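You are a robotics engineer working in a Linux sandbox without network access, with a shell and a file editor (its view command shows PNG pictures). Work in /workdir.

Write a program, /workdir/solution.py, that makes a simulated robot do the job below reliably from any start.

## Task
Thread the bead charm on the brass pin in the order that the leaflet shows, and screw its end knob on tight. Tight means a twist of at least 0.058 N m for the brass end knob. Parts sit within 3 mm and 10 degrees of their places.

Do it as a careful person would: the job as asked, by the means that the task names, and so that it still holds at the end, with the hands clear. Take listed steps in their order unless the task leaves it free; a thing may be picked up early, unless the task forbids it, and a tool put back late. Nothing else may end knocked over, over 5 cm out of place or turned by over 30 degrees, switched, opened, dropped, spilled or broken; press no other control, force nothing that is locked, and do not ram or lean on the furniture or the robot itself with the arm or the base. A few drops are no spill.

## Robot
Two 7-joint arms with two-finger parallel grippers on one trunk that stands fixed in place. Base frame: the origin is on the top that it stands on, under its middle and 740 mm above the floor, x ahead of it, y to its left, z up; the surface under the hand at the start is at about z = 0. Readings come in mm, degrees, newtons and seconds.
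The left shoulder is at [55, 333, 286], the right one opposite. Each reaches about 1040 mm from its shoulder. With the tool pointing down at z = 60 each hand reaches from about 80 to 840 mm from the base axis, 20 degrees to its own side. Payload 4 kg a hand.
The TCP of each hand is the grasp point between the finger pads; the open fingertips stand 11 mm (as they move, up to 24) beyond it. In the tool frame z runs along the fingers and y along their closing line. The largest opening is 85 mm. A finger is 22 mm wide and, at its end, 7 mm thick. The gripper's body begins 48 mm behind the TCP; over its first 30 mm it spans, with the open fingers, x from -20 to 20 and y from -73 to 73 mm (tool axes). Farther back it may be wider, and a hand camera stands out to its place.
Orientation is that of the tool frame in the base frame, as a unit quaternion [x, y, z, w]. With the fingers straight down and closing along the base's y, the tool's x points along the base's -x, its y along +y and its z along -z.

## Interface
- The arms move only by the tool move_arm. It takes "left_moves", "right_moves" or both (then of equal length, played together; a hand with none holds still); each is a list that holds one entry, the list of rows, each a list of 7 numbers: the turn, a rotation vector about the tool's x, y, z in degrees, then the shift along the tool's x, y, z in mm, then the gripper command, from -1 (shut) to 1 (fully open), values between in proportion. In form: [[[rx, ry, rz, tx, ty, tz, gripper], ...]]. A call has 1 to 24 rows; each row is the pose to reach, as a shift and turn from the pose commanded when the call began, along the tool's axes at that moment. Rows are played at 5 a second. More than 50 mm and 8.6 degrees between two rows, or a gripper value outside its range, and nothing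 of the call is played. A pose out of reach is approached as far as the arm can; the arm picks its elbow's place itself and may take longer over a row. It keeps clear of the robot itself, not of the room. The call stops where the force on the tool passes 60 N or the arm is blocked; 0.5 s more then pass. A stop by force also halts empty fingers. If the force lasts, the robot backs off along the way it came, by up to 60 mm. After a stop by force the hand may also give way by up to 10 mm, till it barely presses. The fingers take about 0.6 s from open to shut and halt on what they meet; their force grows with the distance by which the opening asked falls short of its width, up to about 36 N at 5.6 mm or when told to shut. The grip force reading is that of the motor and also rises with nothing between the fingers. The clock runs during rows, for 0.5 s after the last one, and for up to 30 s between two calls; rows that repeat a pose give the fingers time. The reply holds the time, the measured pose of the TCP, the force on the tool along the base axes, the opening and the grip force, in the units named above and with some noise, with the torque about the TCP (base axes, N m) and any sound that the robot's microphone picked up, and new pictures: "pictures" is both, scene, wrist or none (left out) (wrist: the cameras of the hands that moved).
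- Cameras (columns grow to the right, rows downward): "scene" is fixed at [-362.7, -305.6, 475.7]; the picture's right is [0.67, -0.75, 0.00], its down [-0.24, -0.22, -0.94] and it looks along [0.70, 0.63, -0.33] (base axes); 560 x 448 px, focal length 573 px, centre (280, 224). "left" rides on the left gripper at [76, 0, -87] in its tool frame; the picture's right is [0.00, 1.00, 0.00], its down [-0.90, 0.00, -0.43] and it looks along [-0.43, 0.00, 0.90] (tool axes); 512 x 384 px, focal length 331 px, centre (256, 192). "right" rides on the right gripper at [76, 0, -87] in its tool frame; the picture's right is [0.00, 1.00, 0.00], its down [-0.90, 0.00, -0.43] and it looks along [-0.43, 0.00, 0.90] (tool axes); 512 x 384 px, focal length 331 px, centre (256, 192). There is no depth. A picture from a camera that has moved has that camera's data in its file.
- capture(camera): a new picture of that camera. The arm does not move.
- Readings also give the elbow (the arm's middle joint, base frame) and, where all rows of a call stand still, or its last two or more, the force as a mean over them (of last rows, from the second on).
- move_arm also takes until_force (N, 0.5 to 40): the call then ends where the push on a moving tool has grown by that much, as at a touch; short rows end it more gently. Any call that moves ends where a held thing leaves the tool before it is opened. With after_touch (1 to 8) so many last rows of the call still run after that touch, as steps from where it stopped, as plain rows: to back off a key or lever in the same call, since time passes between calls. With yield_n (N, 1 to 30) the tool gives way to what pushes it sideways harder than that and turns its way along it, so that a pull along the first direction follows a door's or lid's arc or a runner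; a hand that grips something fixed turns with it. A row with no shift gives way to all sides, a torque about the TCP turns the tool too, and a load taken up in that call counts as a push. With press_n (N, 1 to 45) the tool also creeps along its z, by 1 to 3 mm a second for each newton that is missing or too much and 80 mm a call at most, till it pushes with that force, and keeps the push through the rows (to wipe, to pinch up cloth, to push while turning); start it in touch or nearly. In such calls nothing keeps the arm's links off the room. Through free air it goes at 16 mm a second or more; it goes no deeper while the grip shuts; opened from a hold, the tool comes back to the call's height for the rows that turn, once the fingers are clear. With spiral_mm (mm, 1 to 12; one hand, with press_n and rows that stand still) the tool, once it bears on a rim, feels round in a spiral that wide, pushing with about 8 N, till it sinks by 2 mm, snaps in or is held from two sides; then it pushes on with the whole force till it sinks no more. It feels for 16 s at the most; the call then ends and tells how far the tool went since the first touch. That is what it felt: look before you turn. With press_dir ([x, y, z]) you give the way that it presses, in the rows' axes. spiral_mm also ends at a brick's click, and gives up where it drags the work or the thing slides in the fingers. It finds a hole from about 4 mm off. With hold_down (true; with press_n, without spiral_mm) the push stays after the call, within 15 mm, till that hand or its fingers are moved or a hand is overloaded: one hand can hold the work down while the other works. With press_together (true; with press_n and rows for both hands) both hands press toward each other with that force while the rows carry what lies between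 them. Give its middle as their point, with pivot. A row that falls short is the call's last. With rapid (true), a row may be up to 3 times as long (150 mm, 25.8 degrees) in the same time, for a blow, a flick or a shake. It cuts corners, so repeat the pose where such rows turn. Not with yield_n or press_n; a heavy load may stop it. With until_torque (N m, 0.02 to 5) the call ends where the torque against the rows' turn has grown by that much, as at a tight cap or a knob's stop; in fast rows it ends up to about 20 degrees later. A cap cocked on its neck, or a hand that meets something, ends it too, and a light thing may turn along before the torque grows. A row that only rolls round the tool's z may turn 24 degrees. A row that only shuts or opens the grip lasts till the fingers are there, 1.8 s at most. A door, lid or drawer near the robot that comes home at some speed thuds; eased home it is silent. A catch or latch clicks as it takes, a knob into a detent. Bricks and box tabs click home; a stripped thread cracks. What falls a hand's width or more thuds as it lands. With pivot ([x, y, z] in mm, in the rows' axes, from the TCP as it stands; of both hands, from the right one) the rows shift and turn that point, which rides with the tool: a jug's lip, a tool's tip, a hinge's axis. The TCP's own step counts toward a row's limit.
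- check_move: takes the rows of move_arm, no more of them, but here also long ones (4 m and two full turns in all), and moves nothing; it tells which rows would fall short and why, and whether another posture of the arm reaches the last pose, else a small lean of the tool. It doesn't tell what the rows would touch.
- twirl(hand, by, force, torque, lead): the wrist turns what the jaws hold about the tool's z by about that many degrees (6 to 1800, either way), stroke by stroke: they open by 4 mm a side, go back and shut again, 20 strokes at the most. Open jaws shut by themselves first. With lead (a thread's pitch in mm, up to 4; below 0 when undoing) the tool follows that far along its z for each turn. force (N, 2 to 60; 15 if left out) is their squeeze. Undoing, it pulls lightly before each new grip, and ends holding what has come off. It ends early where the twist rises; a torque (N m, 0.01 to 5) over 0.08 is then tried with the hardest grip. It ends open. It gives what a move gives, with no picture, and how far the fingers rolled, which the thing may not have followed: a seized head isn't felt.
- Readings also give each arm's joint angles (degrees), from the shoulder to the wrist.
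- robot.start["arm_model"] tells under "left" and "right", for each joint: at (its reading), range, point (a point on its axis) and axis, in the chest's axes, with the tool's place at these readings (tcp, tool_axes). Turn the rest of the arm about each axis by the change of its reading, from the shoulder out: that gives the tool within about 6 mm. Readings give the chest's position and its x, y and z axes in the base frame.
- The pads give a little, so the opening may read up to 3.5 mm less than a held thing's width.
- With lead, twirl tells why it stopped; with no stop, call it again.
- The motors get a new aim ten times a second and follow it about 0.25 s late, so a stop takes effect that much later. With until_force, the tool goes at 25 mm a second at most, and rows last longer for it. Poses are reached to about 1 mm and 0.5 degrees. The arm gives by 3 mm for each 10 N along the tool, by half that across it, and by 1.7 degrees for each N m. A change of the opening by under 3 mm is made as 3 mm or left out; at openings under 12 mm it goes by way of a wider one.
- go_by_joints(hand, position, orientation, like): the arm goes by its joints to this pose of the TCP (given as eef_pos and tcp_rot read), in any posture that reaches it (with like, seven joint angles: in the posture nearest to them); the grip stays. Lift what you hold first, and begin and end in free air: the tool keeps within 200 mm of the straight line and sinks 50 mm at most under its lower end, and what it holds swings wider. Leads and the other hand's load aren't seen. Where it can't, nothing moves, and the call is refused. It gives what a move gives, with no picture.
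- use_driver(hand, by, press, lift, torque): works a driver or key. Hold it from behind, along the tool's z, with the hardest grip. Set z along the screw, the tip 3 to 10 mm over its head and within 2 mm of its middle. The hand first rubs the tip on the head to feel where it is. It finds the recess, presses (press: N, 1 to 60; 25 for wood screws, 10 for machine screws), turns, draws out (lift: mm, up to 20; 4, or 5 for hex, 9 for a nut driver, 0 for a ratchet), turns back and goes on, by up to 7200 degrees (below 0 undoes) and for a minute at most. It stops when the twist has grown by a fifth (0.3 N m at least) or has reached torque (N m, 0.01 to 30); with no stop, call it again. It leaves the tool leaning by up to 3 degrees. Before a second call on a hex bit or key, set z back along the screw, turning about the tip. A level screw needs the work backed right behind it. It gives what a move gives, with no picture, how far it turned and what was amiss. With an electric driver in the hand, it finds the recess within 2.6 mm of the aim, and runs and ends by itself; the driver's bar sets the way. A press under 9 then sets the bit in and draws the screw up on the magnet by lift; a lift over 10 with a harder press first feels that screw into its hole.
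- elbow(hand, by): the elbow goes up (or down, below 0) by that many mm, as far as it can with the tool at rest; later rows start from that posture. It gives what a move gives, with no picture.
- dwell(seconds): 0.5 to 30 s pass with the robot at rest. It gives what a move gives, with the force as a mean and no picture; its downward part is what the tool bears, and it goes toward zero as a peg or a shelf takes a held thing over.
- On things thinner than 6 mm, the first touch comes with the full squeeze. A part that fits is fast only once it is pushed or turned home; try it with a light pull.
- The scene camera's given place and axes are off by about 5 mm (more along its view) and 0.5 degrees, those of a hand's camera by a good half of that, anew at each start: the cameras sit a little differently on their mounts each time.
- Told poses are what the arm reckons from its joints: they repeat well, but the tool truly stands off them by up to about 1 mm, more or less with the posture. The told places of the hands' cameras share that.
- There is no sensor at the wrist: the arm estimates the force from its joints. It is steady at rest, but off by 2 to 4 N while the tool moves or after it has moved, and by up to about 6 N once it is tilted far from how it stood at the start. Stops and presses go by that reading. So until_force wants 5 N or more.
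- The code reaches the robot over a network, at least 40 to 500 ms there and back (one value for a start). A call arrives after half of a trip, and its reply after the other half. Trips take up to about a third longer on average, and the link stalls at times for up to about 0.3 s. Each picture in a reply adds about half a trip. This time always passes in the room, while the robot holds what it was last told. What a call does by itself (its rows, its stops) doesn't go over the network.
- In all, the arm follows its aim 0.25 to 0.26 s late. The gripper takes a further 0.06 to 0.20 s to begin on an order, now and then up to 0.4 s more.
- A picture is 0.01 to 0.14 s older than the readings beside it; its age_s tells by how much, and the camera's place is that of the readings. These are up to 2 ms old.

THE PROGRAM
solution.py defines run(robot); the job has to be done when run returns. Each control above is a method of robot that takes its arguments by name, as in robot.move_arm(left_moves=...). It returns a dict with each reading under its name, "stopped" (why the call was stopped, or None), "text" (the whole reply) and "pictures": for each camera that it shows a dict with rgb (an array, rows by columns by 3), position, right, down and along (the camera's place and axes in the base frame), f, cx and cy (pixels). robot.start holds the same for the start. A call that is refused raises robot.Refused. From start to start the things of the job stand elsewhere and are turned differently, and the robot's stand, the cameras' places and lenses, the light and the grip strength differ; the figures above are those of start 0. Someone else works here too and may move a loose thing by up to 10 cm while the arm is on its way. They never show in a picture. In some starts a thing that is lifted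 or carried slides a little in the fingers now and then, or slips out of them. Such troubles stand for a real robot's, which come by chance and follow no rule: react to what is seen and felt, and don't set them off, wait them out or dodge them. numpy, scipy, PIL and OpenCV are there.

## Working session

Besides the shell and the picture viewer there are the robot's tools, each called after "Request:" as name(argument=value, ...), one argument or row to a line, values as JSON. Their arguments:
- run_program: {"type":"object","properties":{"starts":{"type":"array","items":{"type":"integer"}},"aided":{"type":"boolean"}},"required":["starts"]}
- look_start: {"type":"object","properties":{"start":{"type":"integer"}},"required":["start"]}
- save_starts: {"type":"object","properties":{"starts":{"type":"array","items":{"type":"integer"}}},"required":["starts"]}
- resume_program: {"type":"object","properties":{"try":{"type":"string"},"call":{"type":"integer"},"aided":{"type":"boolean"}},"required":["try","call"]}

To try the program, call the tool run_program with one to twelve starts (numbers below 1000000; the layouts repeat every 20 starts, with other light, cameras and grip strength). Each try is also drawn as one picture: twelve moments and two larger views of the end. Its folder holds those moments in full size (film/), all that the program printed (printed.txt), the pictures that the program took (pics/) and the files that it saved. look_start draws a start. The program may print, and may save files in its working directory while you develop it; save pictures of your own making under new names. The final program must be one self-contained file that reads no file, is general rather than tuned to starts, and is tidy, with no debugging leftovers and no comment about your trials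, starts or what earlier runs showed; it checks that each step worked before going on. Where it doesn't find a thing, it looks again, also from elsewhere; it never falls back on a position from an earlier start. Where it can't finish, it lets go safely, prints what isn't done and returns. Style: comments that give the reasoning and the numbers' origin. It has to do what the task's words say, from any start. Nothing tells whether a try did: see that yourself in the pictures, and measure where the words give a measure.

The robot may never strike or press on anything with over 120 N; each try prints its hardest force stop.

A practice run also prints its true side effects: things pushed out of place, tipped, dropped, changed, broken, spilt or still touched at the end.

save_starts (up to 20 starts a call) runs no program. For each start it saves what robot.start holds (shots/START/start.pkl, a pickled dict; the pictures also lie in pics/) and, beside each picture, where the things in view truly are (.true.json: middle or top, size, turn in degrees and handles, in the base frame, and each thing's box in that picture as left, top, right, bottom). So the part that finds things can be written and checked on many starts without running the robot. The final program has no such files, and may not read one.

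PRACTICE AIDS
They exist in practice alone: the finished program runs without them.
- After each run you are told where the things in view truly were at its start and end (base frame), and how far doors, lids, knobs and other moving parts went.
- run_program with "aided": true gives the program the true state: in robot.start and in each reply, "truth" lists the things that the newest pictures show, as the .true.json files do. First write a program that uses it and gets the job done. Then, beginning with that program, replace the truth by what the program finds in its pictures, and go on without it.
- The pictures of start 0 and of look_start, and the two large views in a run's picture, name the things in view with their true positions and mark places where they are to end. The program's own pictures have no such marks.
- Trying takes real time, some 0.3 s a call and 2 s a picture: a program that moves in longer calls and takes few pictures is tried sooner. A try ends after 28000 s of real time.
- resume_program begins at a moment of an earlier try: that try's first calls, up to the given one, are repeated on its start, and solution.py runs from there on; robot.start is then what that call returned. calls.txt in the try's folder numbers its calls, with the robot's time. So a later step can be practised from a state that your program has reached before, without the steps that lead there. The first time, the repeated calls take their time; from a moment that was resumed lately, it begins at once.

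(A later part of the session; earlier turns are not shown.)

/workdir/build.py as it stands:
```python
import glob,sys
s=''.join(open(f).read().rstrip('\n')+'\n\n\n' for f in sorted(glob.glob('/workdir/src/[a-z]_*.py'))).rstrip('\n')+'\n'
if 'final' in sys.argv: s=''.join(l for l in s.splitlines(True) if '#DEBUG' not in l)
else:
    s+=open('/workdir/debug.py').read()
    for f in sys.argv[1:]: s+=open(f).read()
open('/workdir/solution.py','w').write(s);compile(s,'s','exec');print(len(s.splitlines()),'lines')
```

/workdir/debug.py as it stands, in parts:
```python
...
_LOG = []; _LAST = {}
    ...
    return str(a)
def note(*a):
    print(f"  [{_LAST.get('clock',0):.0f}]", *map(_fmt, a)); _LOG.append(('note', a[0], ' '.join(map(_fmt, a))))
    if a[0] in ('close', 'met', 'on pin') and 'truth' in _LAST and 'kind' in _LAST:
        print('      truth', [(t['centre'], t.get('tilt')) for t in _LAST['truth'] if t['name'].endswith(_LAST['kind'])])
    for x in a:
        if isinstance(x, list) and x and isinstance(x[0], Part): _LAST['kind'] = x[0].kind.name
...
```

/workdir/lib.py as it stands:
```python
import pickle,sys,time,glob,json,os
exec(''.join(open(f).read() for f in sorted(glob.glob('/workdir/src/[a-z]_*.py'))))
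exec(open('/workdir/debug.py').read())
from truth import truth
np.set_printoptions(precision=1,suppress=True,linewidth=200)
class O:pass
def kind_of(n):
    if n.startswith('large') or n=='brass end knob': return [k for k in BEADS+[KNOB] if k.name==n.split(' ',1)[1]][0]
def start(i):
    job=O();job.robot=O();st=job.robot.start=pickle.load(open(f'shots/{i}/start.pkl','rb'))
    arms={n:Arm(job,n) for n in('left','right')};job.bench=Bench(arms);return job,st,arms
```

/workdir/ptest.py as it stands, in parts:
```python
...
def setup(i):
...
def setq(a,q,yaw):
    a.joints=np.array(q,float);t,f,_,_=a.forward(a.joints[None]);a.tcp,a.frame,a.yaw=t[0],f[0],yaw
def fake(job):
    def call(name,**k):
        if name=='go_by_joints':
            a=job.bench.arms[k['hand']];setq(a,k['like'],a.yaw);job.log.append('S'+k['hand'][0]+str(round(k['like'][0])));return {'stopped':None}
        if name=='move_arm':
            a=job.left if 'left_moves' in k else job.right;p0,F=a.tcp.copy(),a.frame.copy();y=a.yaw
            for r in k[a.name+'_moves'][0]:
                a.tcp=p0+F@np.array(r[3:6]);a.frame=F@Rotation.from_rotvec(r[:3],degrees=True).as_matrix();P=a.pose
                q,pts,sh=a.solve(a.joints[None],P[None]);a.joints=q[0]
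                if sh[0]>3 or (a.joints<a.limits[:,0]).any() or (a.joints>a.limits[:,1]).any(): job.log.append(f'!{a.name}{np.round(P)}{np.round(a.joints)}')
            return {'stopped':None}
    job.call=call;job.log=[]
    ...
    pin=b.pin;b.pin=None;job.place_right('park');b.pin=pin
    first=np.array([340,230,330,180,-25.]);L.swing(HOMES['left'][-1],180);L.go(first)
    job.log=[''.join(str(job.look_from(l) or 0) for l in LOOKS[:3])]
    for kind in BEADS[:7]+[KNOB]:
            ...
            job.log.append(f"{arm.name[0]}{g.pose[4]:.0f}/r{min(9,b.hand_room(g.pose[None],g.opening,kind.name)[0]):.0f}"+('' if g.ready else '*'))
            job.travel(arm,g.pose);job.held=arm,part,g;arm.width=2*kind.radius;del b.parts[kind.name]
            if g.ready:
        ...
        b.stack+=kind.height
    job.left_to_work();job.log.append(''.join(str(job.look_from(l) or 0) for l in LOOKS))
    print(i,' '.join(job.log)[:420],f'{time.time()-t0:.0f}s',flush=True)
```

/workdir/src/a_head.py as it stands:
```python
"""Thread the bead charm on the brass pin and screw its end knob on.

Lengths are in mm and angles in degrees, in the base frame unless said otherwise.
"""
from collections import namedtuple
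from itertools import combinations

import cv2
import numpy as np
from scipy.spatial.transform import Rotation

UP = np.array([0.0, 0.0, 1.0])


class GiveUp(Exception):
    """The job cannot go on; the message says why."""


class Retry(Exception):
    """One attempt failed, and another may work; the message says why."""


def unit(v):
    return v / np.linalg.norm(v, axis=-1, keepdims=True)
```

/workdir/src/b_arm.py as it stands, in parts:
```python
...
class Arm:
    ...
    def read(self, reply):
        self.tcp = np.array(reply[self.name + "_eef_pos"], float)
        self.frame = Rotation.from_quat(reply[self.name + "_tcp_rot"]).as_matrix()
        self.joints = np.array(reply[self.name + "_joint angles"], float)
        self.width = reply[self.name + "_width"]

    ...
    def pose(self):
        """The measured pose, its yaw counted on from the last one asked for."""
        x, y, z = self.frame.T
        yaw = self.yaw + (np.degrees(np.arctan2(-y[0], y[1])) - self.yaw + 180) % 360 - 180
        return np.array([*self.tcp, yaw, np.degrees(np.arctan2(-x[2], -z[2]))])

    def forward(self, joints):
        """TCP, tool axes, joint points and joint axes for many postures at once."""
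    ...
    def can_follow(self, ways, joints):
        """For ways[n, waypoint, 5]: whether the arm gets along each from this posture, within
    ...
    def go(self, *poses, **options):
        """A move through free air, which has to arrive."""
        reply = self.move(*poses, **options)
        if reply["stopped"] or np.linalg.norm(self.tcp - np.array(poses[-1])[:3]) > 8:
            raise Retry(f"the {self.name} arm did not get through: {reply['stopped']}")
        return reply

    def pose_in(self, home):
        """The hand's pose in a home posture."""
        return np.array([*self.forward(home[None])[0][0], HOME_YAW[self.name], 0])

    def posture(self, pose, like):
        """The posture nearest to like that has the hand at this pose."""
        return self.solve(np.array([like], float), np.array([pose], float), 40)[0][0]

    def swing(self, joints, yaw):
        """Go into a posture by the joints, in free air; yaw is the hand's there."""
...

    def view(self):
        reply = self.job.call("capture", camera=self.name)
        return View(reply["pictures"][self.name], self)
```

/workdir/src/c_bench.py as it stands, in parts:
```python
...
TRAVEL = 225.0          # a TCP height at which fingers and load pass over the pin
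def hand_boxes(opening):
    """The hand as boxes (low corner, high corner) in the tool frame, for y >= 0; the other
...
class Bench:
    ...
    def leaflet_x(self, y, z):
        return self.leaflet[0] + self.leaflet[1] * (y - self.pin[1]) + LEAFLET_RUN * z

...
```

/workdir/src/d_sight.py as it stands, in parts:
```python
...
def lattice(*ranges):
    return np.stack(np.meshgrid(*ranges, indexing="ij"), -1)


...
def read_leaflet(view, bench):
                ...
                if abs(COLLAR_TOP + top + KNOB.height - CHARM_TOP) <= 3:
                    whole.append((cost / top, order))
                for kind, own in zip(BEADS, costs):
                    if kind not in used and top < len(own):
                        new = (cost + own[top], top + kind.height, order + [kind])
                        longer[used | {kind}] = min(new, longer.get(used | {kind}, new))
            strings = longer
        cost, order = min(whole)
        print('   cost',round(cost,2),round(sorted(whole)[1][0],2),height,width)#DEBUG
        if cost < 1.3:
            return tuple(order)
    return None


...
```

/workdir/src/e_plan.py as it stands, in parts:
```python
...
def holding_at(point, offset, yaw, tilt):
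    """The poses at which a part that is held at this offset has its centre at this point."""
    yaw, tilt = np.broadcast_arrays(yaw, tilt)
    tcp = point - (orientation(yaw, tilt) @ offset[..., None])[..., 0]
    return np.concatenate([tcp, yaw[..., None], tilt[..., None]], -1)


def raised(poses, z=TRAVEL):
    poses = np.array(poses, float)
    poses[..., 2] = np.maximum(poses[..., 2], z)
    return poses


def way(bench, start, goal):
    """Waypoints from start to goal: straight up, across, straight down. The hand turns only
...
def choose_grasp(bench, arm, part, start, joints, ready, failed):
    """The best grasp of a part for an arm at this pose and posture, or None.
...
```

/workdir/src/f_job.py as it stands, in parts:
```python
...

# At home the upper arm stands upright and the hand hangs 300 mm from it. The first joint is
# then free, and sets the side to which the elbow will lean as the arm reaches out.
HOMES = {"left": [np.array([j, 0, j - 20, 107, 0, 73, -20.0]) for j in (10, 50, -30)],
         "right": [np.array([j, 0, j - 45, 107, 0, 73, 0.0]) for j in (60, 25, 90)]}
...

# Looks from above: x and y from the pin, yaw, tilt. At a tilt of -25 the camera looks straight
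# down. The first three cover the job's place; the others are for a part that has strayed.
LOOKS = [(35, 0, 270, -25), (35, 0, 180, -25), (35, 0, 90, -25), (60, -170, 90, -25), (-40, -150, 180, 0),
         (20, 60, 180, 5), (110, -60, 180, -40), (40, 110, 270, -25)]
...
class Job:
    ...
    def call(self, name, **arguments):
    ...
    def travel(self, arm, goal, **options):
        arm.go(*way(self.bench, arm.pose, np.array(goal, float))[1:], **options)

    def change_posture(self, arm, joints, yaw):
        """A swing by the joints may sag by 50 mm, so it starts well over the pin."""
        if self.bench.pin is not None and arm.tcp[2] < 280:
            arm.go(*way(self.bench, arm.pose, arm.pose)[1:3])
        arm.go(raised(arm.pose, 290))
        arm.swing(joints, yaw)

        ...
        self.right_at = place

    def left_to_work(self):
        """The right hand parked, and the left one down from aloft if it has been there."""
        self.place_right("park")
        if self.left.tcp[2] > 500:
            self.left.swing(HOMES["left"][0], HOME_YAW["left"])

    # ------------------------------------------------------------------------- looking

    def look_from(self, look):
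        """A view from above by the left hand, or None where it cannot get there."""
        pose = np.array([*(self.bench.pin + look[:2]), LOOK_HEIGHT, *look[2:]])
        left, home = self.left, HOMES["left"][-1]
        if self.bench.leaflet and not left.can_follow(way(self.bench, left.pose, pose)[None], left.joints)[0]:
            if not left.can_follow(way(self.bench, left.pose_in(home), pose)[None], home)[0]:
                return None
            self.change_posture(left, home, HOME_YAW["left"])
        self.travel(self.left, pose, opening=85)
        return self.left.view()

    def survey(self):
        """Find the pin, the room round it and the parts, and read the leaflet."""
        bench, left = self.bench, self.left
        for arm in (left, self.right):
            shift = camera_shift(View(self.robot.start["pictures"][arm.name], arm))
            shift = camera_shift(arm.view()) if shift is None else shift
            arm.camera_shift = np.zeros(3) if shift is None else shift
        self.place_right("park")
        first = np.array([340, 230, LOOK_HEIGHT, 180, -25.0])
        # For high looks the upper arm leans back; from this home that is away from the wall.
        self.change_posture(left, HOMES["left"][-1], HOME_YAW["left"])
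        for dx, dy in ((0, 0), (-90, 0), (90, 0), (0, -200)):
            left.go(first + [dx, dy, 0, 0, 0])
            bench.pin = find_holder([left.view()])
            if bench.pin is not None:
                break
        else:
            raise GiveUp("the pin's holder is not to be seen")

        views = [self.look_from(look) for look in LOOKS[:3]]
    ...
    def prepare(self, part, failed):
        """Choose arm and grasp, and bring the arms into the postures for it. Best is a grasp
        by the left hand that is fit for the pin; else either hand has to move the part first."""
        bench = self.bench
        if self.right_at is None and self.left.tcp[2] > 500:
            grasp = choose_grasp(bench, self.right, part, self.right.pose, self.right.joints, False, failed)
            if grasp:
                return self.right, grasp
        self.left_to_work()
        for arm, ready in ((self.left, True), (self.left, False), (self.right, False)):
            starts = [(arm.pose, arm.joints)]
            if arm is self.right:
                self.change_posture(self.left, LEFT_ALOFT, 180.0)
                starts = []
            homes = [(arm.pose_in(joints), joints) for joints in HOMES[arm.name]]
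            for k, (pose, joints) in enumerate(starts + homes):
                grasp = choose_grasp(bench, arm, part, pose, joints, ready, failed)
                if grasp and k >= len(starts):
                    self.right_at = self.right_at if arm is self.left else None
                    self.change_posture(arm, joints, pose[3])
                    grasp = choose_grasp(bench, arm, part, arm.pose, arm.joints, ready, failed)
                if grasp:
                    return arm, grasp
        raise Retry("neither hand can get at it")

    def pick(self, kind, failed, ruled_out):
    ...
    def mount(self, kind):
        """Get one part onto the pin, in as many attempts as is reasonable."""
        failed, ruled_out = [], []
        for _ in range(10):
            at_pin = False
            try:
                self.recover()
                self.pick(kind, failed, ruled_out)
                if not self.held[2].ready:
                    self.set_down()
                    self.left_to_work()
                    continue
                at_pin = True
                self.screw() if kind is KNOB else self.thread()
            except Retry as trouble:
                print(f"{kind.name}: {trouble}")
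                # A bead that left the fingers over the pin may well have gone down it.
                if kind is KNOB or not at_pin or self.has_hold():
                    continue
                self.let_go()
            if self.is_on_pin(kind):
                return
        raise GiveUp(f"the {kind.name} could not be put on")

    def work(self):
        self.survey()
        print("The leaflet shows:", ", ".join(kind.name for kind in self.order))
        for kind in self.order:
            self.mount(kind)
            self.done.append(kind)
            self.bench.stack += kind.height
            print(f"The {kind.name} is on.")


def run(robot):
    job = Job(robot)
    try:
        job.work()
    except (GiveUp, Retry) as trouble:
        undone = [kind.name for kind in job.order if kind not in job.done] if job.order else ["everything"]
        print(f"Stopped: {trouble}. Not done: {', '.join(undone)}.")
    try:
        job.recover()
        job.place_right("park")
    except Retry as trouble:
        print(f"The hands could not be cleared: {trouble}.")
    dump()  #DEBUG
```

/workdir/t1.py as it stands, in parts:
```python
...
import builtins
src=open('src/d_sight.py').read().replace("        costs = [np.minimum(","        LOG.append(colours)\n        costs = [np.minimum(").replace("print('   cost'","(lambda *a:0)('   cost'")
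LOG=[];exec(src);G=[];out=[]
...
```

```bash
cd /workdir && cat > seeds.py <<'EOF'
from ptest import *
job=setup(0);L=job.left;R=job.right
for y in (183,383):
  for p in ([380,y-440,330,-78,-80],[400,-230,340,-90,-80],[420,-200,340,-100,-80]):
    q=R.posture(p,(-15,30,8,120,85,-95,-10));print(p,q.round(),R.forward(q[None])[2][0,3].round())
    watch = holding_at(np.array([320 + 10, y - 190, 240.0]), np.array([76, 0, -87.0]), -78.0, -80.0)
    setq(R,q,p[3]);job.log=[];fake(job);R.go(watch+[20,-70,70,0,0]);print('   ',R.pose.round(),R.joints.round(),end=' ');R.go(watch);print(R.pose.round(),R.joints.round(),R.forward(R.joints[None])[2][0,3].round(),job.log)
EOF
python3 seeds.py
```

```text
[380, -257, 330, -78, -80] [ -22.   36.   12.  105.  129. -112.  -25.] [ 287. -430.  626.]
    [335.  -6. 220. -78. -80.] [  4.  45.  -1. 127.  99. -81.  -8.] [315.  64. 150. -78. -80.] [ 12.  57.  -5. 127.  86. -76.   4.] [ 405. -260.  516.] []
[400, -230, 340, -90, -80] [ -22.   31.   13.  114.  120. -105.  -27.] [ 258. -415.  647.]
    [335.  -6. 220. -78. -80.] [  4.  45.  -1. 127.  99. -81.  -8.] [315.  64. 150. -78. -80.] [ 12.  57.  -5. 127.  86. -76.   4.] [ 405. -259.  516.] []
[420, -200, 340, -100, -80] [-19.  27.  13. 123. 110. -97. -27.] [ 238. -398.  661.]
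    [335.  -6. 220. -78. -80.] [  4.  45.  -0. 127.  99. -81.  -8.] [315.  64. 150. -78. -80.] [ 13.  57.  -5. 127.  86. -76.   4.] [ 405. -258.  516.] []
[380, -57, 330, -78, -80] [ -1.  31.   3. 117. 108. -92. -31.] [ 274. -341.  648.]
    [335. 194. 220. -78. -80.] [ 27.  48.  -9. 114.  74. -68. -16.] [315. 264. 150. -78. -80.] [ 35.  59. -11. 107.  65. -65.  -9.] [ 358. -128.  503.] []
[400, -230, 340, -90, -80] [ -22.   31.   13.  114.  120. -105.  -27.] [ 258. -415.  647.]
    [335. 194. 220. -78. -80.] [ 27.  48.  -9. 114.  74. -68. -16.] [315. 264. 150. -78. -80.] [ 35.  59. -11. 107.  65. -65.  -9.] [ 359. -128.  503.] []
[420, -200, 340, -100, -80] [-19.  27.  13. 123. 110. -97. -27.] [ 238. -398.  661.]
    [335. 194. 220. -78. -80.] [ 27.  48.  -9. 114.  74. -68. -16.] [315. 264. 150. -78. -80.] [ 35.  59. -11. 107.  65. -65.  -9.] [ 358. -128.  503.] []
```

```bash
cd /workdir && python3 - <<'EOF'
def sub(f,a,b,n=1):
    s=open(f).read();assert s.count(a)>=1,(f,a);open(f,'w').write(s.replace(a,b) if n==0 else s.replace(a,b,n))
def cut(f,a,b,new):
    s=open(f).read();i=s.index(a);j=s.index(b,i);open(f,'w').write(s[:i]+new+s[j:])
cut('src/b_arm.py','    def pose_in','    def view','''    def swing(self, *postures, yaw):
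        """Go through these postures by the joints, in free air; yaw is the hand's at the last.
        A long move by joints may take a way of its own, so this goes in hops of 45 degrees."""
        self.yaw = yaw
        for goal in postures:
            hops = int(np.ceil(np.abs(goal - self.joints).max() / 45))
            for joints in np.linspace(self.joints, goal, hops + 1)[1:]:
                tcp, frame, _, _ = self.forward(joints[None])
                reply = self.job.call("go_by_joints", hand=self.name, position=tcp[0].tolist(),
                                      orientation=Rotation.from_matrix(frame[0]).as_quat().tolist(),
                                      like=joints.tolist())
                if reply["stopped"]:
                    raise Retry(f"the {self.name} arm did not get through: {reply['stopped']}")

    def home(self, twist):
        """The pose and the posture at home. There the upper arm stands upright, and its twist
        (the third joint) sets the side to which the elbow will lean as the arm reaches out."""
        azimuth, yaw = (20, 180) if self.name == "left" else (45, -135)
        joints = np.array([twist + azimuth, 0, twist, 107, 0, 73, -20.0 * (self.name == "left")])
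        return np.array([*self.forward(joints[None])[0][0], yaw, 0]), joints

''')
f='src/f_job.py'
cut(f,'# At home the upper arm','# Looks from above','''# Twists of the upper arm to start out with. For high looks the upper arm leans back, and with
# LOOKING_TWIST that is away from the wall.
TWISTS, LOOKING_TWIST = {"left": (-10, 30, -50), "right": (15, -20, 45)}, -50
# Postures, as joint angles.
LEFT_ALOFT = np.array([0.0, -30, 0, 60, 0, 60, 0])      # leaning back, to make room for the right arm
RIGHT_PARKED = np.array([-22.0, 29, 13, 120, 112, -99, -27])    # the hand nearly level, its camera on top
RIGHT_TURNING = np.array([0.0, 0, 0, 125, 20, 0, 20])   # on the way there: wrist straight, arm drawn in

''')
cut(f,'    def change_posture','    # ------------------------------------------------------------------------- looking','''    def go_home(self, arm, twist):
        """Take a hand home, stand the upper arm upright, and only then twist it: so the hand
        hardly leaves its place, which is well clear of everything."""
        pose, joints = arm.home(twist)
        if arm is self.right and self.right_at:
            self.place_right("park")
            self.right_at = None
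            return arm.swing(RIGHT_TURNING, joints, yaw=pose[3])
        if arm.tcp[2] < 500:
            arm.go(*way(self.bench, arm.pose, raised(arm.pose))[1:3], pose)
            arm.swing(arm.home(np.clip(arm.joints[2], -135, 135))[1], yaw=pose[3])
        arm.swing(joints, yaw=pose[3])

    def place_right(self, place):
        """The right hand parks out of the left one's way, or watches the pin from 190 mm."""
        right, last = self.right, self.right_at
        if last is None:
            if self.bench.pin is not None:
                self.go_home(right, TWISTS["right"][0])
            right.go(raised(right.pose, 290))
            right.swing(RIGHT_TURNING, RIGHT_PARKED, yaw=-100.0)
            self.right_at = last = "park"
        if place != last:
            eye = np.append(self.bench.pin + [10, -190], 240)
            watch = holding_at(eye, np.array([76, 0, -87.0]), -78.0, -80.0)
            park = np.array([*right.forward(RIGHT_PARKED[None])[0][0], -100, -80])
            # It goes out and in by a point from which it passes over whatever stands on the bench.
            self.right_at = "between"
            right.go(watch + [20, -70, 70, 0, 0], watch if place == "watch" else park)
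            self.right_at = place

    def left_to_work(self):
        """The right hand parked, and the left one down from aloft if it has been there."""
        self.place_right("park")
        if self.left.tcp[2] > 500:
            self.go_home(self.left, TWISTS["left"][0])

''')
cut(f,'        left, home = self.left, HOMES','        self.travel(self.left, pose, opening=85)','''        left, (home, joints) = self.left, self.left.home(LOOKING_TWIST)
        if self.bench.leaflet and not left.can_follow(way(self.bench, left.pose, pose)[None], left.joints)[0]:
            if not left.can_follow(way(self.bench, home, pose)[None], joints)[0]:
                return None
            self.go_home(left, LOOKING_TWIST)
''')
cut(f,'        # For high looks the upper arm leans back; from','        for dx, dy in ((0, 0)','''        # The hand may start close to the wall: draw it away before its camera swings round.
        home = left.home(LOOKING_TWIST)[0]
        left.go([*home[:3], max(left.pose[3] - 45, home[3]), 0], home)
        self.go_home(left, LOOKING_TWIST)
''')
sub(f,'''            arm.go(*way(self.bench, arm.pose, raised(arm.pose))[1:3], pose)
''','''            if np.abs(arm.pose - pose).max() > 10:
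                arm.go(*way(self.bench, arm.pose, arm.pose)[1:3], pose)
''')
cut(f,'            if arm is self.right:\n                self.change_posture','        raise Retry("neither hand','''            if arm is self.right:
                self.go_home(self.left, 0)
                self.left.swing(LEFT_ALOFT, yaw=180.0)
            else:
                grasp = choose_grasp(bench, arm, part, arm.pose, arm.joints, ready, failed)
                if grasp:
                    return arm, grasp
            for twist in TWISTS[arm.name]:
                if choose_grasp(bench, arm, part, *arm.home(twist), ready, failed):
                    self.go_home(arm, twist)
                    grasp = choose_grasp(bench, arm, part, arm.pose, arm.joints, ready, failed)
                    if grasp:
                        return arm, grasp
''')
sub(f,"            starts = [(arm.pose, arm.joints)]\n","")
s=open('debug.py').read()
s=s[:s.index('def note')]+'''_OUT = open('notes.txt', 'w') if 'lib' not in __name__ else None
def _say(*a):
    print(f"[{_LAST.get('clock',0):.0f}]", *a, file=_OUT, flush=True)
def note(*a):
    _say(*map(_fmt, a))
    for x in a:
        if isinstance(x, list) and x and isinstance(x[0], Part): _LAST['kind'] = x[0].kind.name
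    if a[0] in ('close', 'met', 'on pin') and 'truth' in _LAST and 'kind' in _LAST:
        _say('      truth', [(t['centre'], t.get('tilt')) for t in _LAST['truth'] if t['name'].endswith(_LAST['kind'])])
    _LOG.append(('note', a[0], ' '.join(map(_fmt, a))))
def trace(job, name, arguments, reply):
    for k in ('clock', 'truth'):
        if k in reply: _LAST[k] = reply[k]
    _LAST['n'] = _LAST.get('n', 0) + 1
    odd = [l for l in reply['text'].split('\\n') if l.startswith(('heard', 'stopped', 'the ', 'sound', 'fingers rolled')) or 'short' in l]
    if odd: _say(f"#{_LAST['n']} {name}:", ' | '.join(o[:110] for o in odd), reply.get('left_eef_pos'), reply.get('left_width'))
    if any('leant' in o or 'heard' in o for o in odd): print(f"#{_LAST['n']} [{_LAST['clock']}]", name, odd)
    if 'left_elbow' in reply:
        _LOG.append(('call', name, arguments, {k: v for k, v in reply.items() if k not in ('pictures', 'truth')}, {a.name: (a.joints, a.tcp, a.frame) for a in (job.left, job.right)}))
        if job.bench.wall and job.bench.wall - reply['left_elbow'][1] < 70: _say('ELBOW near wall', job.bench.wall - reply['left_elbow'][1], reply['left_joint angles'])
    if name == 'go_by_joints' and np.abs(np.subtract(arguments['like'], reply[arguments['hand'] + '_joint angles'])).max() > 5:
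        _say('SWING off', np.round(arguments['like']), reply[arguments['hand'] + '_joint angles'])
    if name == 'capture':
        arm = job.bench.arms[arguments['camera']]; p = dict(reply['pictures'][arm.name]); p['rgb'] = cv2.imencode('.png', p['rgb'])[1]
        _LOG.append(('view', arm.name, p, dict(tcp=arm.tcp, frame=arm.frame, width=arm.width, camera_shift=arm.camera_shift, camera_turn=arm.camera_turn, joints=arm.joints), reply.get('truth'), _LAST.get('clock')))
        _say(f"#{_LAST['n']} view {sum(l[0] == 'view' for l in _LOG) - 1} {arm.name}")
def dump():
    _pickle.dump(_LOG, open('log.pkl', 'wb')); _say('cpu', _time.process_time())
_run = run
def run(robot):
    try: _run(robot)
    finally: dump()
'''
open('debug.py','w').write(s)
sub(f,"    dump()  #DEBUG","")
sub(f,'''        print("The leaflet shows:", ", ".join(kind.name for kind in self.order))''','''        print("The leaflet shows:", ", ".join(kind.name for kind in self.order))''')
sub('src/d_sight.py',"print('   cost',round(cost,2),round(sorted(whole)[1][0],2),height,width)#DEBUG","note('cost', cost, sorted(whole)[1][0], height, width)  #DEBUG")
sub(f,'''            print(f"The {kind.name} is on.")\n''','''            note("done", kind.name)  #DEBUG\n        print("The charm is threaded and its knob is tight.")\n''')
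sub(f,'''                print(f"{kind.name}: {trouble}")\n''','''                print(f"{kind.name}: {trouble}")\n                note("RETRY", kind.name, trouble)  #DEBUG\n''')
cut('ptest.py',"    first=np.array","    job.log=[''.join","    first=np.array([340,230,330,180,-25.]);home=L.home(-50)[0];L.go([*home[:3],L.pose[3]-45,0],home);job.go_home(L,-50);L.go(first);pre=[l for l in job.log if l[0]=='!']\n")
sub('ptest.py',"job.log=[''.join(str(job.look_from(l) or 0) for l in LOOKS[:3])]","job.log=pre;job.log.append(''.join(str(job.look_from(l) or 0) for l in LOOKS[:3]))")
sub('ptest.py',"setq(a,k['like'],a.yaw);job.log.append('S'+k['hand'][0]+str(round(k['like'][0])))","setq(a,k['like'],a.yaw);job.log.append('s'+k['hand'][0]);watch(job,a)")
sub('ptest.py',"def fake(job):","""def watch(job,a):
    t,f,p,_=a.forward(a.joints[None]);b=job.bench
    if b.wall-p[0,3:,1].max()<60 and a.name=='left':job.log.append(f'!wall{b.wall-p[0,3:,1].max():.0f}')
def fake(job):""")
sub('ptest.py',"a.joints=q[0]\n","a.joints=q[0];watch(job,a)\n")
sub('ptest.py',"job.left_to_work();job.log.append(''.join","job.left_to_work();job.log.append('  '+''.join")
EOF
(python3 ptest.py 0 1 2 3 4 5 6 7 8 9 > /tmp/p1.txt 2>&1 &) ; python3 ptest.py 10 11 12 13 14 15 16 17 18 19 > /tmp/p2.txt 2>&1; sleep 20; cat /tmp/p1.txt /tmp/p2.txt | grep -v release | cut -c1-300
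```

```text
0 111 | tur l5/r9 | chi l20/r9 | aga l0/r9 | wal l40/r1* l0/r9 | jad l10/r8 | amb l20/r9 | obs l20/r9 | end l0/r9 sl sl sl   11111111 11s
1 111 | tur l0/r9 | chi l20/r9 | aga l0/r9 | wal l-5/r7 | jad l0/r9 | amb l25/r9 | obs l25/r2 | end l0/r9 sl sl sl   11111111 6s
2 111 | tur sl sl sl sl sr sr sr sr sr r-40/r6* sr sr sr sr sr sr sr sl sl l0/r9 | chi l0/r9 | aga l0/r9 | wal l0/r9 | jad l0/r9 | amb l0/r9 | obs l10/r5 | end l0/r9 sl sl sl   11111111 14s
3 111 | tur l0/r9 | chi l0/r9 | aga l0/r9 | wal l20/r9 | jad l0/r9 | amb l30/r7 | obs l0/r9 | end l15/r9* l0/r9 sl sl sl   11111111 9s
4 111 | tur l0/r9 | chi l0/r9 | aga l30/r7* l0/r9 | wal l0/r9 | jad l15/r1* l0/r9 | amb sl sl sl l20/r1 | obs l0/r8 | end l0/r9 sl sl   11111111 11s
5 111 | tur l5/r9 | chi l15/r8 | aga l-5/r4 | wal l15/r9 | jad l25/r1 | amb l25/r9 | obs l0/r9 | end l20/r1* l0/r9 sl sl   11111111 8s
6 111 | tur l35/r1 | chi l25/r3 | aga l20/r9 | wal l15/r9 | jad l0/r8 | amb l0/r9 | obs l30/r2 | end l0/r9 sl sl sl   11111111 5s
7 111 | tur l0/r9 | chi l0/r9 | aga l20/r7 | wal l20/r7 | jad l0/r9 | amb l0/r7 | obs l20/r6 | end l0/r9 sl sl sl   11111111 6s
8 111 | tur l0/r9 | chi l15/r5 | aga l0/r9 | wal l0/r9 | jad l0/r9 | amb l0/r9 | obs sl sl sl l20/r9 | end l0/r9 sl sl sl   11111111 8s
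9 111 | tur l10/r5 | chi l0/r9 | aga l15/r7 | wal l0/r7 | jad l0/r9 | amb l0/r9 | obs l0/r8 | end l0/r9 sl sl sl   11111111 6s
10 111 | tur l0/r9 | chi l5/r4 | aga l0/r9 | wal l0/r9 | jad sl sl sl l25/r9 | amb l0/r9 | obs l0/r9 | end l35/r4* l0/r9 sl sl sl   11111111 8s
11 111 | tur l0/r9 | chi l30/r2 | aga l0/r7 | wal l0/r9 | jad l25/r9 | amb l0/r9 | obs l0/r9 | end l0/r9 sl sl sl sl   11111111 6s
12 111 | tur l0/r8 | chi l0/r9 | aga l0/r9 | wal l0/r9 | jad l0/r9 | amb l0/r9 | obs l0/r9 | end l-10/r7* l0/r9 sl sl sl   11111111 8s
13 111 | tur l10/r9 | chi l0/r9 | aga l0/r9 | wal l35/r9 | jad l-5/r5 | amb l0/r9 | obs l0/r7 | end l0/r9   11111111 6s
14 111 | tur l0/r9 | chi l30/r5 | aga l0/r9 | wal l0/r8 | jad l30/r6* l0/r9 | amb l0/r9 | obs l35/r5 | end l0/r9 sl sl   11111111 6s
15 111 | tur l0/r7 | chi l25/r9 | aga l20/r9 | wal l0/r9 | jad l0/r9 | amb l0/r9 | obs l15/r5 | end sl sl l0/r9 sl sl sl   11111111 6s
16 111 | tur l0/r9 | chi l0/r9 | aga l0/r9 | wal sl sl sl l25/r4 | jad l-5/r9 | amb sl sl sl l0/r9 | obs l0/r9 | end l0/r7 sl sl sl   11110111 9s
17 111 | tur l15/r9 | chi l0/r9 | aga l0/r9 | wal l0/r8 | jad l30/r9 | amb l0/r9 | obs l5/r9 | end l5/r9* l0/r9 sl sl sl sl   11111111 8s
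18 !wall48 !wall33 !wall20 !wall6 !wall-6 !wall-18 !wall-29 !wall-39 !wall-48 !wall-56 !wall-64 !wall-70 !wall-75 !wall-80 !wall-17 111 | tur l20/r9 | chi l20/r8 | aga l0/r7 | wal l0/r9 | jad l5/r7 | amb l0/r9 | obs sl sl l20/r8 | end l5/r9* l0/r9 sl sl sl   11111111 9s
19 111 | tur l0/r9 | chi l0/r9 | aga l0/r9 | wal l20/r9 | jad l0/r9 | amb l10/r7 | obs l25/r9 | end l10/r6* l0/r9 sl sl sl sl   11111111 8s
```

```bash
cd /workdir && cat > ed.py <<'EOF'
def sub(f,a,b,n=1):
    s=open(f).read();assert s.count(a)>=1,(f,a);open(f,'w').write(s.replace(a,b) if n==0 else s.replace(a,b,n))
def cut(f,a,b,new):
    s=open(f).read();i=s.index(a);j=s.index(b,i);open(f,'w').write(s[:i]+new+s[j:])
A,B,C,D,E,F='src/a_head.py src/b_arm.py src/c_bench.py src/d_sight.py src/e_plan.py src/f_job.py'.split()
EOF
python3 - <<'EOF'
from ed import *
cut(F,'    def go_home','    def place_right','''    def go_home(self, arm, twist):
        """Draw an arm in till its upper arm stands upright, and only then twist that and turn
        the hand: at home both are well clear of everything."""
        pose, joints = arm.home(twist)
        if arm is self.right and self.right_at:
            self.place_right("park")
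            self.right_at, drawn_in = None, RIGHT_TURNING
        else:
            if arm.tcp[2] < TRAVEL - 5:
                arm.go(raised(arm.pose))
            drawn_in = np.append(arm.home(np.clip(arm.joints[2], -135, 135))[1][:6], arm.joints[6])
        arm.swing(drawn_in, joints, yaw=pose[3])

''')
sub(F,'''            if self.bench.pin is not None:
                self.go_home(right, TWISTS["right"][0])
            right.go(raised(right.pose, 290))
''','''            self.go_home(right, 0)
''')
cut(F,'        # The hand may start close to the wall','        self.go_home(left, LOOKING_TWIST)\n        for dx','')
sub('ptest.py',"home=L.home(-50)[0];L.go([*home[:3],L.pose[3]-45,0],home);","")
sub('ptest.py',"a=job.bench.arms[k['hand']];setq","a=job.bench.arms[k['hand']];hop(job,a,k['like']);setq")
sub('ptest.py',"def fake(job):","""def hop(job,a,q):
    b=job.bench;t,f,p,_=a.forward(np.linspace(a.joints,q,8))
    c=np.array([lattice(*zip(lo*[1,0,1]-hi*[0,1,0],hi)).reshape(-1,3) for lo,hi in hand_boxes(36)]).reshape(-1,3)
    x,y,z=(f@c.T+t[:,:,None]).transpose(1,0,2)
    if b.wall-y.max()<15:job.log.append(f'!handwall{b.wall-y.max():.0f}')
    if z.min()<190:job.log.append(f'!low{a.name}{z.min():.0f}')
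    if b.pin is not None and (b.leaflet_x(y,np.minimum(z,270))-x).min()<30:job.log.append('!leaf')
def fake(job):""")
sub('ptest.py',"            job.travel(arm,g.pose);","""            job.travel(arm,g.pose);keep=arm.joints,arm.yaw,len(job.log)
            job.go_home(arm,0);job.log[keep[2]:]=[l for l in job.log[keep[2]:] if l[0]=='!'];setq(arm,*keep[:2])
            """)
EOF
(python3 ptest.py 0 1 2 3 4 5 6 7 8 9 > /tmp/p1.txt 2>&1 &) ; python3 ptest.py 10 11 12 13 14 15 16 17 18 19 > /tmp/p2.txt 2>&1; sleep 20; cat /tmp/p1.txt /tmp/p2.txt | grep -v release | sed 's/ s[lr]//g' | cut -c1-300 | grep '!\|XX\|Error\|0.* .*s$' | grep -c .;  cat /tmp/p1.txt /tmp/p2.txt | grep -v release | sed 's/ s[lr]//g' | cut -c1-300 | grep '!\|XX\|Error'
```

```text
20
0 111 | tur l5/r9 | chi l20/r9 !handwall12 | aga l0/r9 | wal l40/r1* l0/r9 | jad l10/r8 | amb l20/r9 | obs l20/r9 !handwall9 | end l0/r9   11111111 12s
1 111 | tur l0/r9 | chi l20/r9 !handwall10 | aga l0/r9 | wal l-5/r7 !handwall14 | jad l0/r9 | amb l25/r9 | obs l25/r2 | end l0/r9   11111111 6s
4 111 | tur l0/r9 | chi l0/r9 | aga l30/r7* !handwall6 l0/r9 | wal l0/r9 | jad l15/r1* l0/r9 | amb l20/r1 | obs l0/r8 !handwall8 | end l0/r9   11111111 10s
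5 111 | tur l5/r9 | chi l15/r8 !handwall8 | aga l-5/r4 | wal l15/r9 | jad l25/r1 !handwall1 | amb l25/r9 | obs l0/r9 | end l20/r1* l0/r9   11111111 7s
6 111 | tur l35/r1 | chi l25/r3 !handwall5 | aga l20/r9 !handwall13 | wal l15/r9 !handwall9 | jad l0/r8 | amb l0/r9 | obs l30/r2 | end l0/r9   11111111 5s
8 !handwall15 111 | tur l0/r9 | chi l15/r5 !handwall5 | aga l0/r9 | wal l0/r9 | jad l0/r9 | amb l0/r9 | obs l20/r9 | end l0/r9   11111111 7s
9 111 | tur l10/r5 | chi l0/r9 | aga l15/r7 !handwall7 | wal l0/r7 | jad l0/r9 | amb l0/r9 | obs l0/r8 | end l0/r9   11111111 5s
10 !handwall11 111 | tur l0/r9 | chi l5/r4 | aga l0/r9 | wal l0/r9 | jad l25/r9 !handwall10 | amb l0/r9 | obs l0/r9 | end l35/r4* l0/r9   11111111 9s
11 111 | tur l0/r9 | chi l30/r2 !handwall2 | aga l0/r7 | wal l0/r9 | jad l25/r9 !handwall14 | amb l0/r9 | obs l0/r9 | end l0/r9   11111111 5s
14 111 | tur l0/r9 | chi l30/r5 !handwall4 | aga l0/r9 | wal l0/r8 | jad l30/r6* l0/r9 | amb l0/r9 | obs l35/r5 | end l0/r9   11111111 6s
15 !handwall1 111 | tur l0/r7 | chi l25/r9 | aga l20/r9 | wal l0/r9 | jad l0/r9 | amb l0/r9 | obs l15/r5 | end l0/r9   11111111 7s
16 111 | tur l0/r9 | chi l0/r9 | aga l0/r9 | wal l25/r4 | jad l-5/r9 | amb l0/r9 | obs l0/r9 !handwall9 | end l0/r7   11110111 9s
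17 111 | tur l15/r9 | chi l0/r9 | aga l0/r9 | wal l0/r8 !handwall8 | jad l30/r9 !handwall10 | amb l0/r9 | obs l5/r9 | end l5/r9* l0/r9   11111111 8s
18 !handwall7 111 | tur l20/r9 | chi l20/r8 !handwall8 | aga l0/r7 | wal l0/r9 | jad l5/r7 | amb l0/r9 | obs l20/r8 !handwall8 | end l5/r9* l0/r9   11111111 8s
19 111 | tur l0/r9 | chi l0/r9 | aga l0/r9 | wal l20/r9 | jad l0/r9 | amb l10/r7 | obs l25/r9 !handwall12 | end l10/r6* l0/r9   11111111 9s
```

```bash
cd /workdir && python3 - <<'EOF'
from ed import *
sub(F,"                arm.go(raised(arm.pose))\n            drawn_in","                arm.go(*way(self.bench, arm.pose, arm.pose)[1:3])\n            drawn_in")
EOF
python3 build.py
```

```text
1331 lines
```

Request:
run_program(
  starts=[22,24,25,20],
  aided=true,
)

```text
start 22: the program ran to its end; ended at 297 s after 73 calls; force stops 0; side effects: none; picture: runs/015_start22/film.png
truly, at the start (base frame, mm): large turquoise bead middle [276.0, 244.0, 8.0], turned -21.0 degrees; large china bead middle [450.0, 200.0, 10.0], turned -78.0 degrees; large agate bead middle [194.0, 55.0, 11.0], turned 86.0 degrees; large walnut bead middle [404.0, 212.0, 9.0], turned 120.0 degrees; large jade bead middle [314.0, 371.0, 21.0], turned 88.0 degrees; large amber bead middle [345.0, 346.0, 9.0], turned -30.0 degrees; large obsidian bead middle [287.0, 169.0, 7.0], turned -31.0 degrees; brass end knob middle [434.0, 376.0, 8.0], turned 155.0 degrees; leaflet middle [602.0, 215.0, 133.0], turned -95.0 degrees; brass bead pin middle [320.0, 233.0, 86.0], turned -90.0 degrees; bead board middle [330.0, 98.0, 8.0], turned -90.0 degrees; large quartz bead middle [278.0, 124.0, 21.0], turned -90.0 degrees; large amethyst bead middle [319.0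, 409.0, 19.0], turned -106.0 degrees; bead board middle [262.0, 399.0, 8.0], turned -106.0 degrees; large glass bead middle [204.0, 388.0, 21.0], turned -106.0 degrees; drive wheel middle [421.0, -182.0, 26.0], turned -90.0 degrees
truly, at the end (base frame, mm): large turquoise bead middle [276.0, 244.0, 8.0], turned -21.0 degrees; large china bead middle [450.0, 200.0, 10.0], turned -78.0 degrees; large agate bead middle [194.0, 55.0, 11.0], turned 86.0 degrees; large walnut bead middle [404.0, 212.0, 9.0], turned 120.0 degrees; large jade bead middle [314.0, 371.0, 21.0], turned 88.0 degrees; large amber bead middle [345.0, 346.0, 9.0], turned -30.0 degrees; large obsidian bead middle [287.0, 169.0, 7.0], turned -31.0 degrees; brass end knob middle [434.0, 376.0, 8.0], turned 155.0 degrees; brass bead pin middle [320.0, 233.0, 86.0], turned -90.0 degrees; large quartz bead middle [278.0, 124.0, 21.0], turned -90.0 degrees; drive wheel middle [421.0, -182.0, 26.0], turned -90.0 degrees; bobbin spindle middle [315.0, -136.0, 47.0], turned -90.0 degrees; bead board middle [330.0, 98.0, 8.0], turned -90.0 degrees; spooler parts board middle [355.0, -182.0, 12.0], turned -90.0 degrees; large amethyst bead middle [319.0, 409.0, 19.0], turned -106.0 degrees; leaflet middle [602.0, 215.0, 133.0], turned -95.0 degrees
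ped in row 1 (left hand): the arm was blocked; the commanded pose is now the measured one
#48 [188.2] move_arm ['the left upper arm leant on something, up to 40 N', 'stopped in row 5 (left hand): the arm was blocked (upper arm on something outside); the commanded pose is now the measured one']
turquoise bead: the left arm did not get through: stopped in row 5 (left hand): the arm was blocked (upper arm on something outside); the commanded pose is now the measured one
#49 [195.3] go_by_joints ['the left upper arm leant on something, up to 5 N']
#53 [210.8] move_arm ['the left upper arm leant on something, up to 50 N', 'stopped in row 4 (left hand): the arm was blocked (upper arm on something outside); the commanded pose is now the measured one']
turquoise bead: the left arm did not get through: stopped in row 4 (left hand): the arm was blocked (upper arm on something outside); the commanded pose is now the measured one
#58 [233.7] move_arm ['the left upper arm leant on something, up to 53 N', 'stopped in row 4 (left hand): the arm was blocked (upper arm on something outside); the commanded pose is now the measured one']
turquoise bead: the left arm did not get through: stopped in row 4 (left hand): the arm was blocked (upper arm on something outside); the commanded pose is now the measured one
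#59 [241.0] go_by_joints ['the left upper arm leant on something, up to 5 N']
#63 [255.8] move_arm ['the left upper arm leant on something, up to 19 N', 'stopped in row 3 (left hand): the arm was blocked; the commanded pose is now the measured one']
turquoise bead: the left arm did not get through: stopped in row 3 (left hand): the arm was blocked; the commanded pose is now the measured one
#68 [276.2] move_arm ['the left upper arm leant on something, up to 16 N', 'stopped in row 1 (left hand): the arm was blocked; the commanded pose is now the measured one']
turquoise bead: the left arm did not get through: stopped in row 1 (left hand): the arm was blocked; the commanded pose is now the measured one
#73 [296.9] move_arm ['the left upper arm leant on something, up to 17 N', 'stopped in row 1 (left hand): the arm was blocked; the commanded pose is now the measured one']
turquoise bead: the left arm did not get through: stopped in row 1 (left hand): the arm was blocked; the commanded pose is now the measured one
Stopped: the turquoise bead could not be put on. Not done: turquoise bead, china bead, agate bead, walnut bead, jade bead, amber bead, obsidian bead, end knob.

start 24: the program crashed; ended at 370 s after 182 calls; force stops 0; side effects: none; picture: runs/015_start24/film.png
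truly, at the start (base frame, mm): large turquoise bead middle [222.0, -30.0, 8.0], turned 31.0 degrees; large china bead middle [397.0, 195.0, 10.0], turned 41.0 degrees; large agate bead middle [266.0, 414.0, 11.0], turned -52.0 degrees; large walnut bead middle [335.0, 205.0, 9.0], turned -54.0 degrees; large jade bead middle [295.0, 243.0, 10.0], turned -125.0 degrees; large amber bead middle [292.0, 123.0, 9.0], turned 31.0 degrees; large obsidian bead middle [407.0, 349.0, 7.0], turned 28.0 degrees; brass end knob middle [237.0, -71.0, 8.0], turned -167.0 degrees; leaflet middle [535.0, 174.0, 133.0], turned -90.0 degrees; brass bead pin middle [270.0, 183.0, 86.0], turned -90.0 degrees; bead board middle [252.0, 60.0, 8.0], turned -92.0 degrees; large quartz bead middle [201.0, 87.0, 21.0], turned -92.0 degrees; bobbin spindle middle [265.0, -186.0, 47.0], turned -90.0 degrees; large amethyst bead middle [291.0, 347.0, 19.0], turned -74.0 degrees; large glass bead middle [205.0, 269.0, 21.0], turned -74.0 degrees; bead board middle [248.0, 308.0, 8.0], turned -74.0 degrees
truly, at the end (base frame, mm): large turquoise bead middle [270.0, 183.0, 37.0], turned -160.0 degrees; large china bead middle [270.0, 182.0, 55.0], turned 47.0 degrees; large agate bead middle [270.0, 183.0, 75.0], turned 119.0 degrees; large walnut bead middle [270.0, 184.0, 95.0], turned -10.0 degrees; large jade bead middle [270.0, 182.0, 113.0], turned -100.0 degrees; large amber bead middle [270.0, 183.0, 132.0], turned -143.0 degrees; large obsidian bead middle [404.0, 421.0, 7.0], turned 28.0 degrees; brass end knob middle [237.0, -71.0, 8.0], turned -167.0 degrees; large amethyst bead middle [291.0, 347.0, 19.0], turned -74.0 degrees; bead board middle [248.0, 308.0, 8.0], turned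 -74.0 degrees; leaflet middle [535.0, 174.0, 133.0], turned -90.0 degrees; brass bead pin middle [270.0, 183.0, 86.0], turned -90.0 degrees; large glass bead middle [205.0, 269.0, 21.0], turned -74.0 degrees; drive wheel middle [371.0, -232.0, 26.0], turned -90.0 degrees; crank handle middle [265.0, -232.0, 40.0], turned -90.0 degrees; bead board middle [252.0, 59.0, 8.0], turned -92.0 degrees
The leaflet shows: turquoise bead, china bead, agate bead, walnut bead, jade bead, amber bead, obsidian bead, end knob
amber bead: the fingers met something on the way down
Traceback (most recent call last):
  File "solution.py", line 1330, in run
    try: _run(robot)
         ~~~~^^^^^^^
  File "solution.py", line 1279, in run
    job.work()
    ~~~~~~~~^^
  File "solution.py", line 1269, in work
    self.mount(kind)
    ~~~~~~~~~~^^^^^^
  File "solution.py", line 1247, in mount
    self.pick(kind, failed, ruled_out)
    ~~~~~~~~~^^^^^^^^^^^^^^^^^^^^^^^^^
  File "solution.py", line 1076, in pick
    ruled_out += [part.centre] * (part.score < CLEAR)
                 ~~~~~~~~~~~~~~^~~~~~~~~~~~~~~~~~~~~~
TypeError: can't multiply sequence by non-int of type 'numpy.bool'

start 25: the program ran to its end; ended at 447 s after 228 calls; force stops 0; side effects: none; picture: runs/015_start25/film.png
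truly, at the start (base frame, mm): large turquoise bead middle [212.0, 161.0, 8.0], turned 125.0 degrees; large china bead middle [395.0, 599.0, 10.0], turned 152.0 degrees; large agate bead middle [272.0, 437.0, 11.0], turned 133.0 degrees; large walnut bead middle [206.0, 256.0, 9.0], turned 150.0 degrees; large jade bead middle [229.0, 622.0, 10.0], turned 122.0 degrees; large amber bead middle [194.0, 336.0, 9.0], turned -141.0 degrees; large obsidian bead middle [436.0, 253.0, 18.0], turned 60.0 degrees; brass end knob middle [324.0, 427.0, 16.0], turned 4.0 degrees; crank handle middle [315.0, -32.0, 40.0], turned -90.0 degrees; bobbin spindle middle [315.0, 14.0, 47.0], turned -90.0 degrees; bare white bobbin middle [315.0, -78.0, 33.0], turned -90.0 degrees; drive wheel middle [421.0, -32.0, 26.0], turned -90.0 degrees; spooler parts board middle [355.0, -32.0, 12.0], turned -90.0 degrees; axle thumb nut middle [258.0, 16.0, 19.0], turned -90.0 degrees; post cap middle [258.0, -32.0, 19.0], turned -90.0 degrees; brass bead pin middle [320.0, 383.0, 86.0], turned -90.0 degrees
truly, at the end (base frame, mm): large turquoise bead middle [320.0, 383.0, 37.0], turned -59.0 degrees; large china bead middle [320.0, 383.0, 55.0], turned -21.0 degrees; large agate bead middle [320.0, 383.0, 75.0], turned 104.0 degrees; large walnut bead middle [320.0, 383.0, 95.0], turned -98.0 degrees; large jade bead middle [320.0, 383.0, 113.0], turned -66.0 degrees; large amber bead middle [320.0, 383.0, 132.0], turned -32.0 degrees; large obsidian bead middle [320.0, 383.0, 149.0], turned 120.0 degrees; brass end knob middle [324.0, 427.0, 16.0], turned 4.0 degrees; brass bead pin middle [320.0, 383.0, 86.0], turned -90.0 degrees; large glass bead middle [278.0, 492.0, 21.0],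 turned -90.0 degrees; bead board middle [330.0, 518.0, 8.0], turned -90.0 degrees; large amethyst bead middle [382.0, 544.0, 19.0], turned -90.0 degrees; large quartz bead middle [304.0, 244.0, 21.0], turned -63.0 degrees; bead board middle [362.0, 244.0, 8.0], turned -63.0 degrees; leaflet middle [590.0, 395.0, 133.0], turned -91.0 degrees; leaflet middle [619.0, -287.0, 133.0], turned -90.0 degrees
The leaflet shows: turquoise bead, china bead, agate bead, walnut bead, jade bead, amber bead, obsidian bead, end knob
end knob: the fingers met something on the way down
end knob: the fingers met something on the way down
end knob: the fingers met something on the way down
end knob: the fingers met something on the way down
end knob: the fingers met something on the way down
end knob: the fingers met something on the way down
end knob: the fingers met something on the way down
end knob: the fingers met something on the way down
end knob: the fingers met something on the way down
end knob: the fingers met something on the way down
Stopped: the end knob could not be put on. Not done: end knob.

start 20: the program ran to its end; ended at 661 s after 244 calls; force stops 0; side effects: none; picture: runs/015_start20/film.png
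truly, at the start (base frame, mm): large turquoise bead middle [187.0, 131.0, 8.0], turned 49.0 degrees; large china bead middle [322.0, 401.0, 10.0], turned 69.0 degrees; large agate bead middle [473.0, 78.0, 11.0], turned 89.0 degrees; large walnut bead middle [264.0, 217.0, 9.0], turned 175.0 degrees; large jade bead middle [260.0, 174.0, 10.0], turned 163.0 degrees; large amber bead middle [193.0, 242.0, 9.0], turned -79.0 degrees; large obsidian bead middle [220.0, 369.0, 7.0], turned -82.0 degrees; brass end knob middle [472.0, 113.0, 8.0], turned 148.0 degrees; large glass bead middle [278.0, 292.0, 21.0], turned -90.0 degrees; brass bead pin middle [320.0, 183.0, 86.0], turned -90.0 degrees; bead board middle [330.0, 318.0, 8.0], turned -90.0 degrees; large amethyst bead middle [382.0, 344.0, 19.0], turned -90.0 degrees; large quartz bead middle [278.0, 74.0, 21.0], turned -90.0 degrees; bead board middle [330.0, 48.0, 8.0], turned -90.0 degrees; leaflet middle [613.0, 144.0, 133.0], turned -93.0 degrees; bobbin spindle middle [315.0, -186.0, 47.0], turned -90.0 degrees
truly, at the end (base frame, mm): large turquoise bead middle [320.0, 183.0, 37.0], turned -127.0 degrees; large china bead middle [320.0, 182.0, 55.0], turned -120.0 degrees; large agate bead middle [320.0, 183.0, 76.0], turned 89.0 degrees; large walnut bead middle [320.0, 183.0, 95.0], turned 49.0 degrees; large jade bead middle [320.0, 183.0, 114.0], turned 25.0 degrees; large amber bead middle [320.0, 183.0, 132.0], turned 2.0 degrees; large obsidian bead middle [320.0, 183.0, 149.0], turned 39.0 degrees; brass end knob middle [320.0, 183.0, 165.0], turned 112.0 degrees; brass bead pin middle [320.0, 183.0, 86.0], turned -89.0 degrees; large quartz bead middle [278.0, 74.0, 21.0], turned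 -90.0 degrees; large glass bead middle [278.0, 292.0, 21.0], turned -90.0 degrees; bead board middle [330.0, 48.0, 8.0], turned -90.0 degrees; bead board middle [330.0, 318.0, 8.0], turned -90.0 degrees; large amethyst bead middle [382.0, 344.0, 19.0], turned -90.0 degrees; leaflet middle [613.0, 144.0, 133.0], turned -93.0 degrees; spooler parts board middle [355.0, -232.0, 12.0], turned -90.0 degrees
The leaflet shows: turquoise bead, china bead, agate bead, walnut bead, jade bead, amber bead, obsidian bead, end knob
The charm is threaded and its knob is tight.
```

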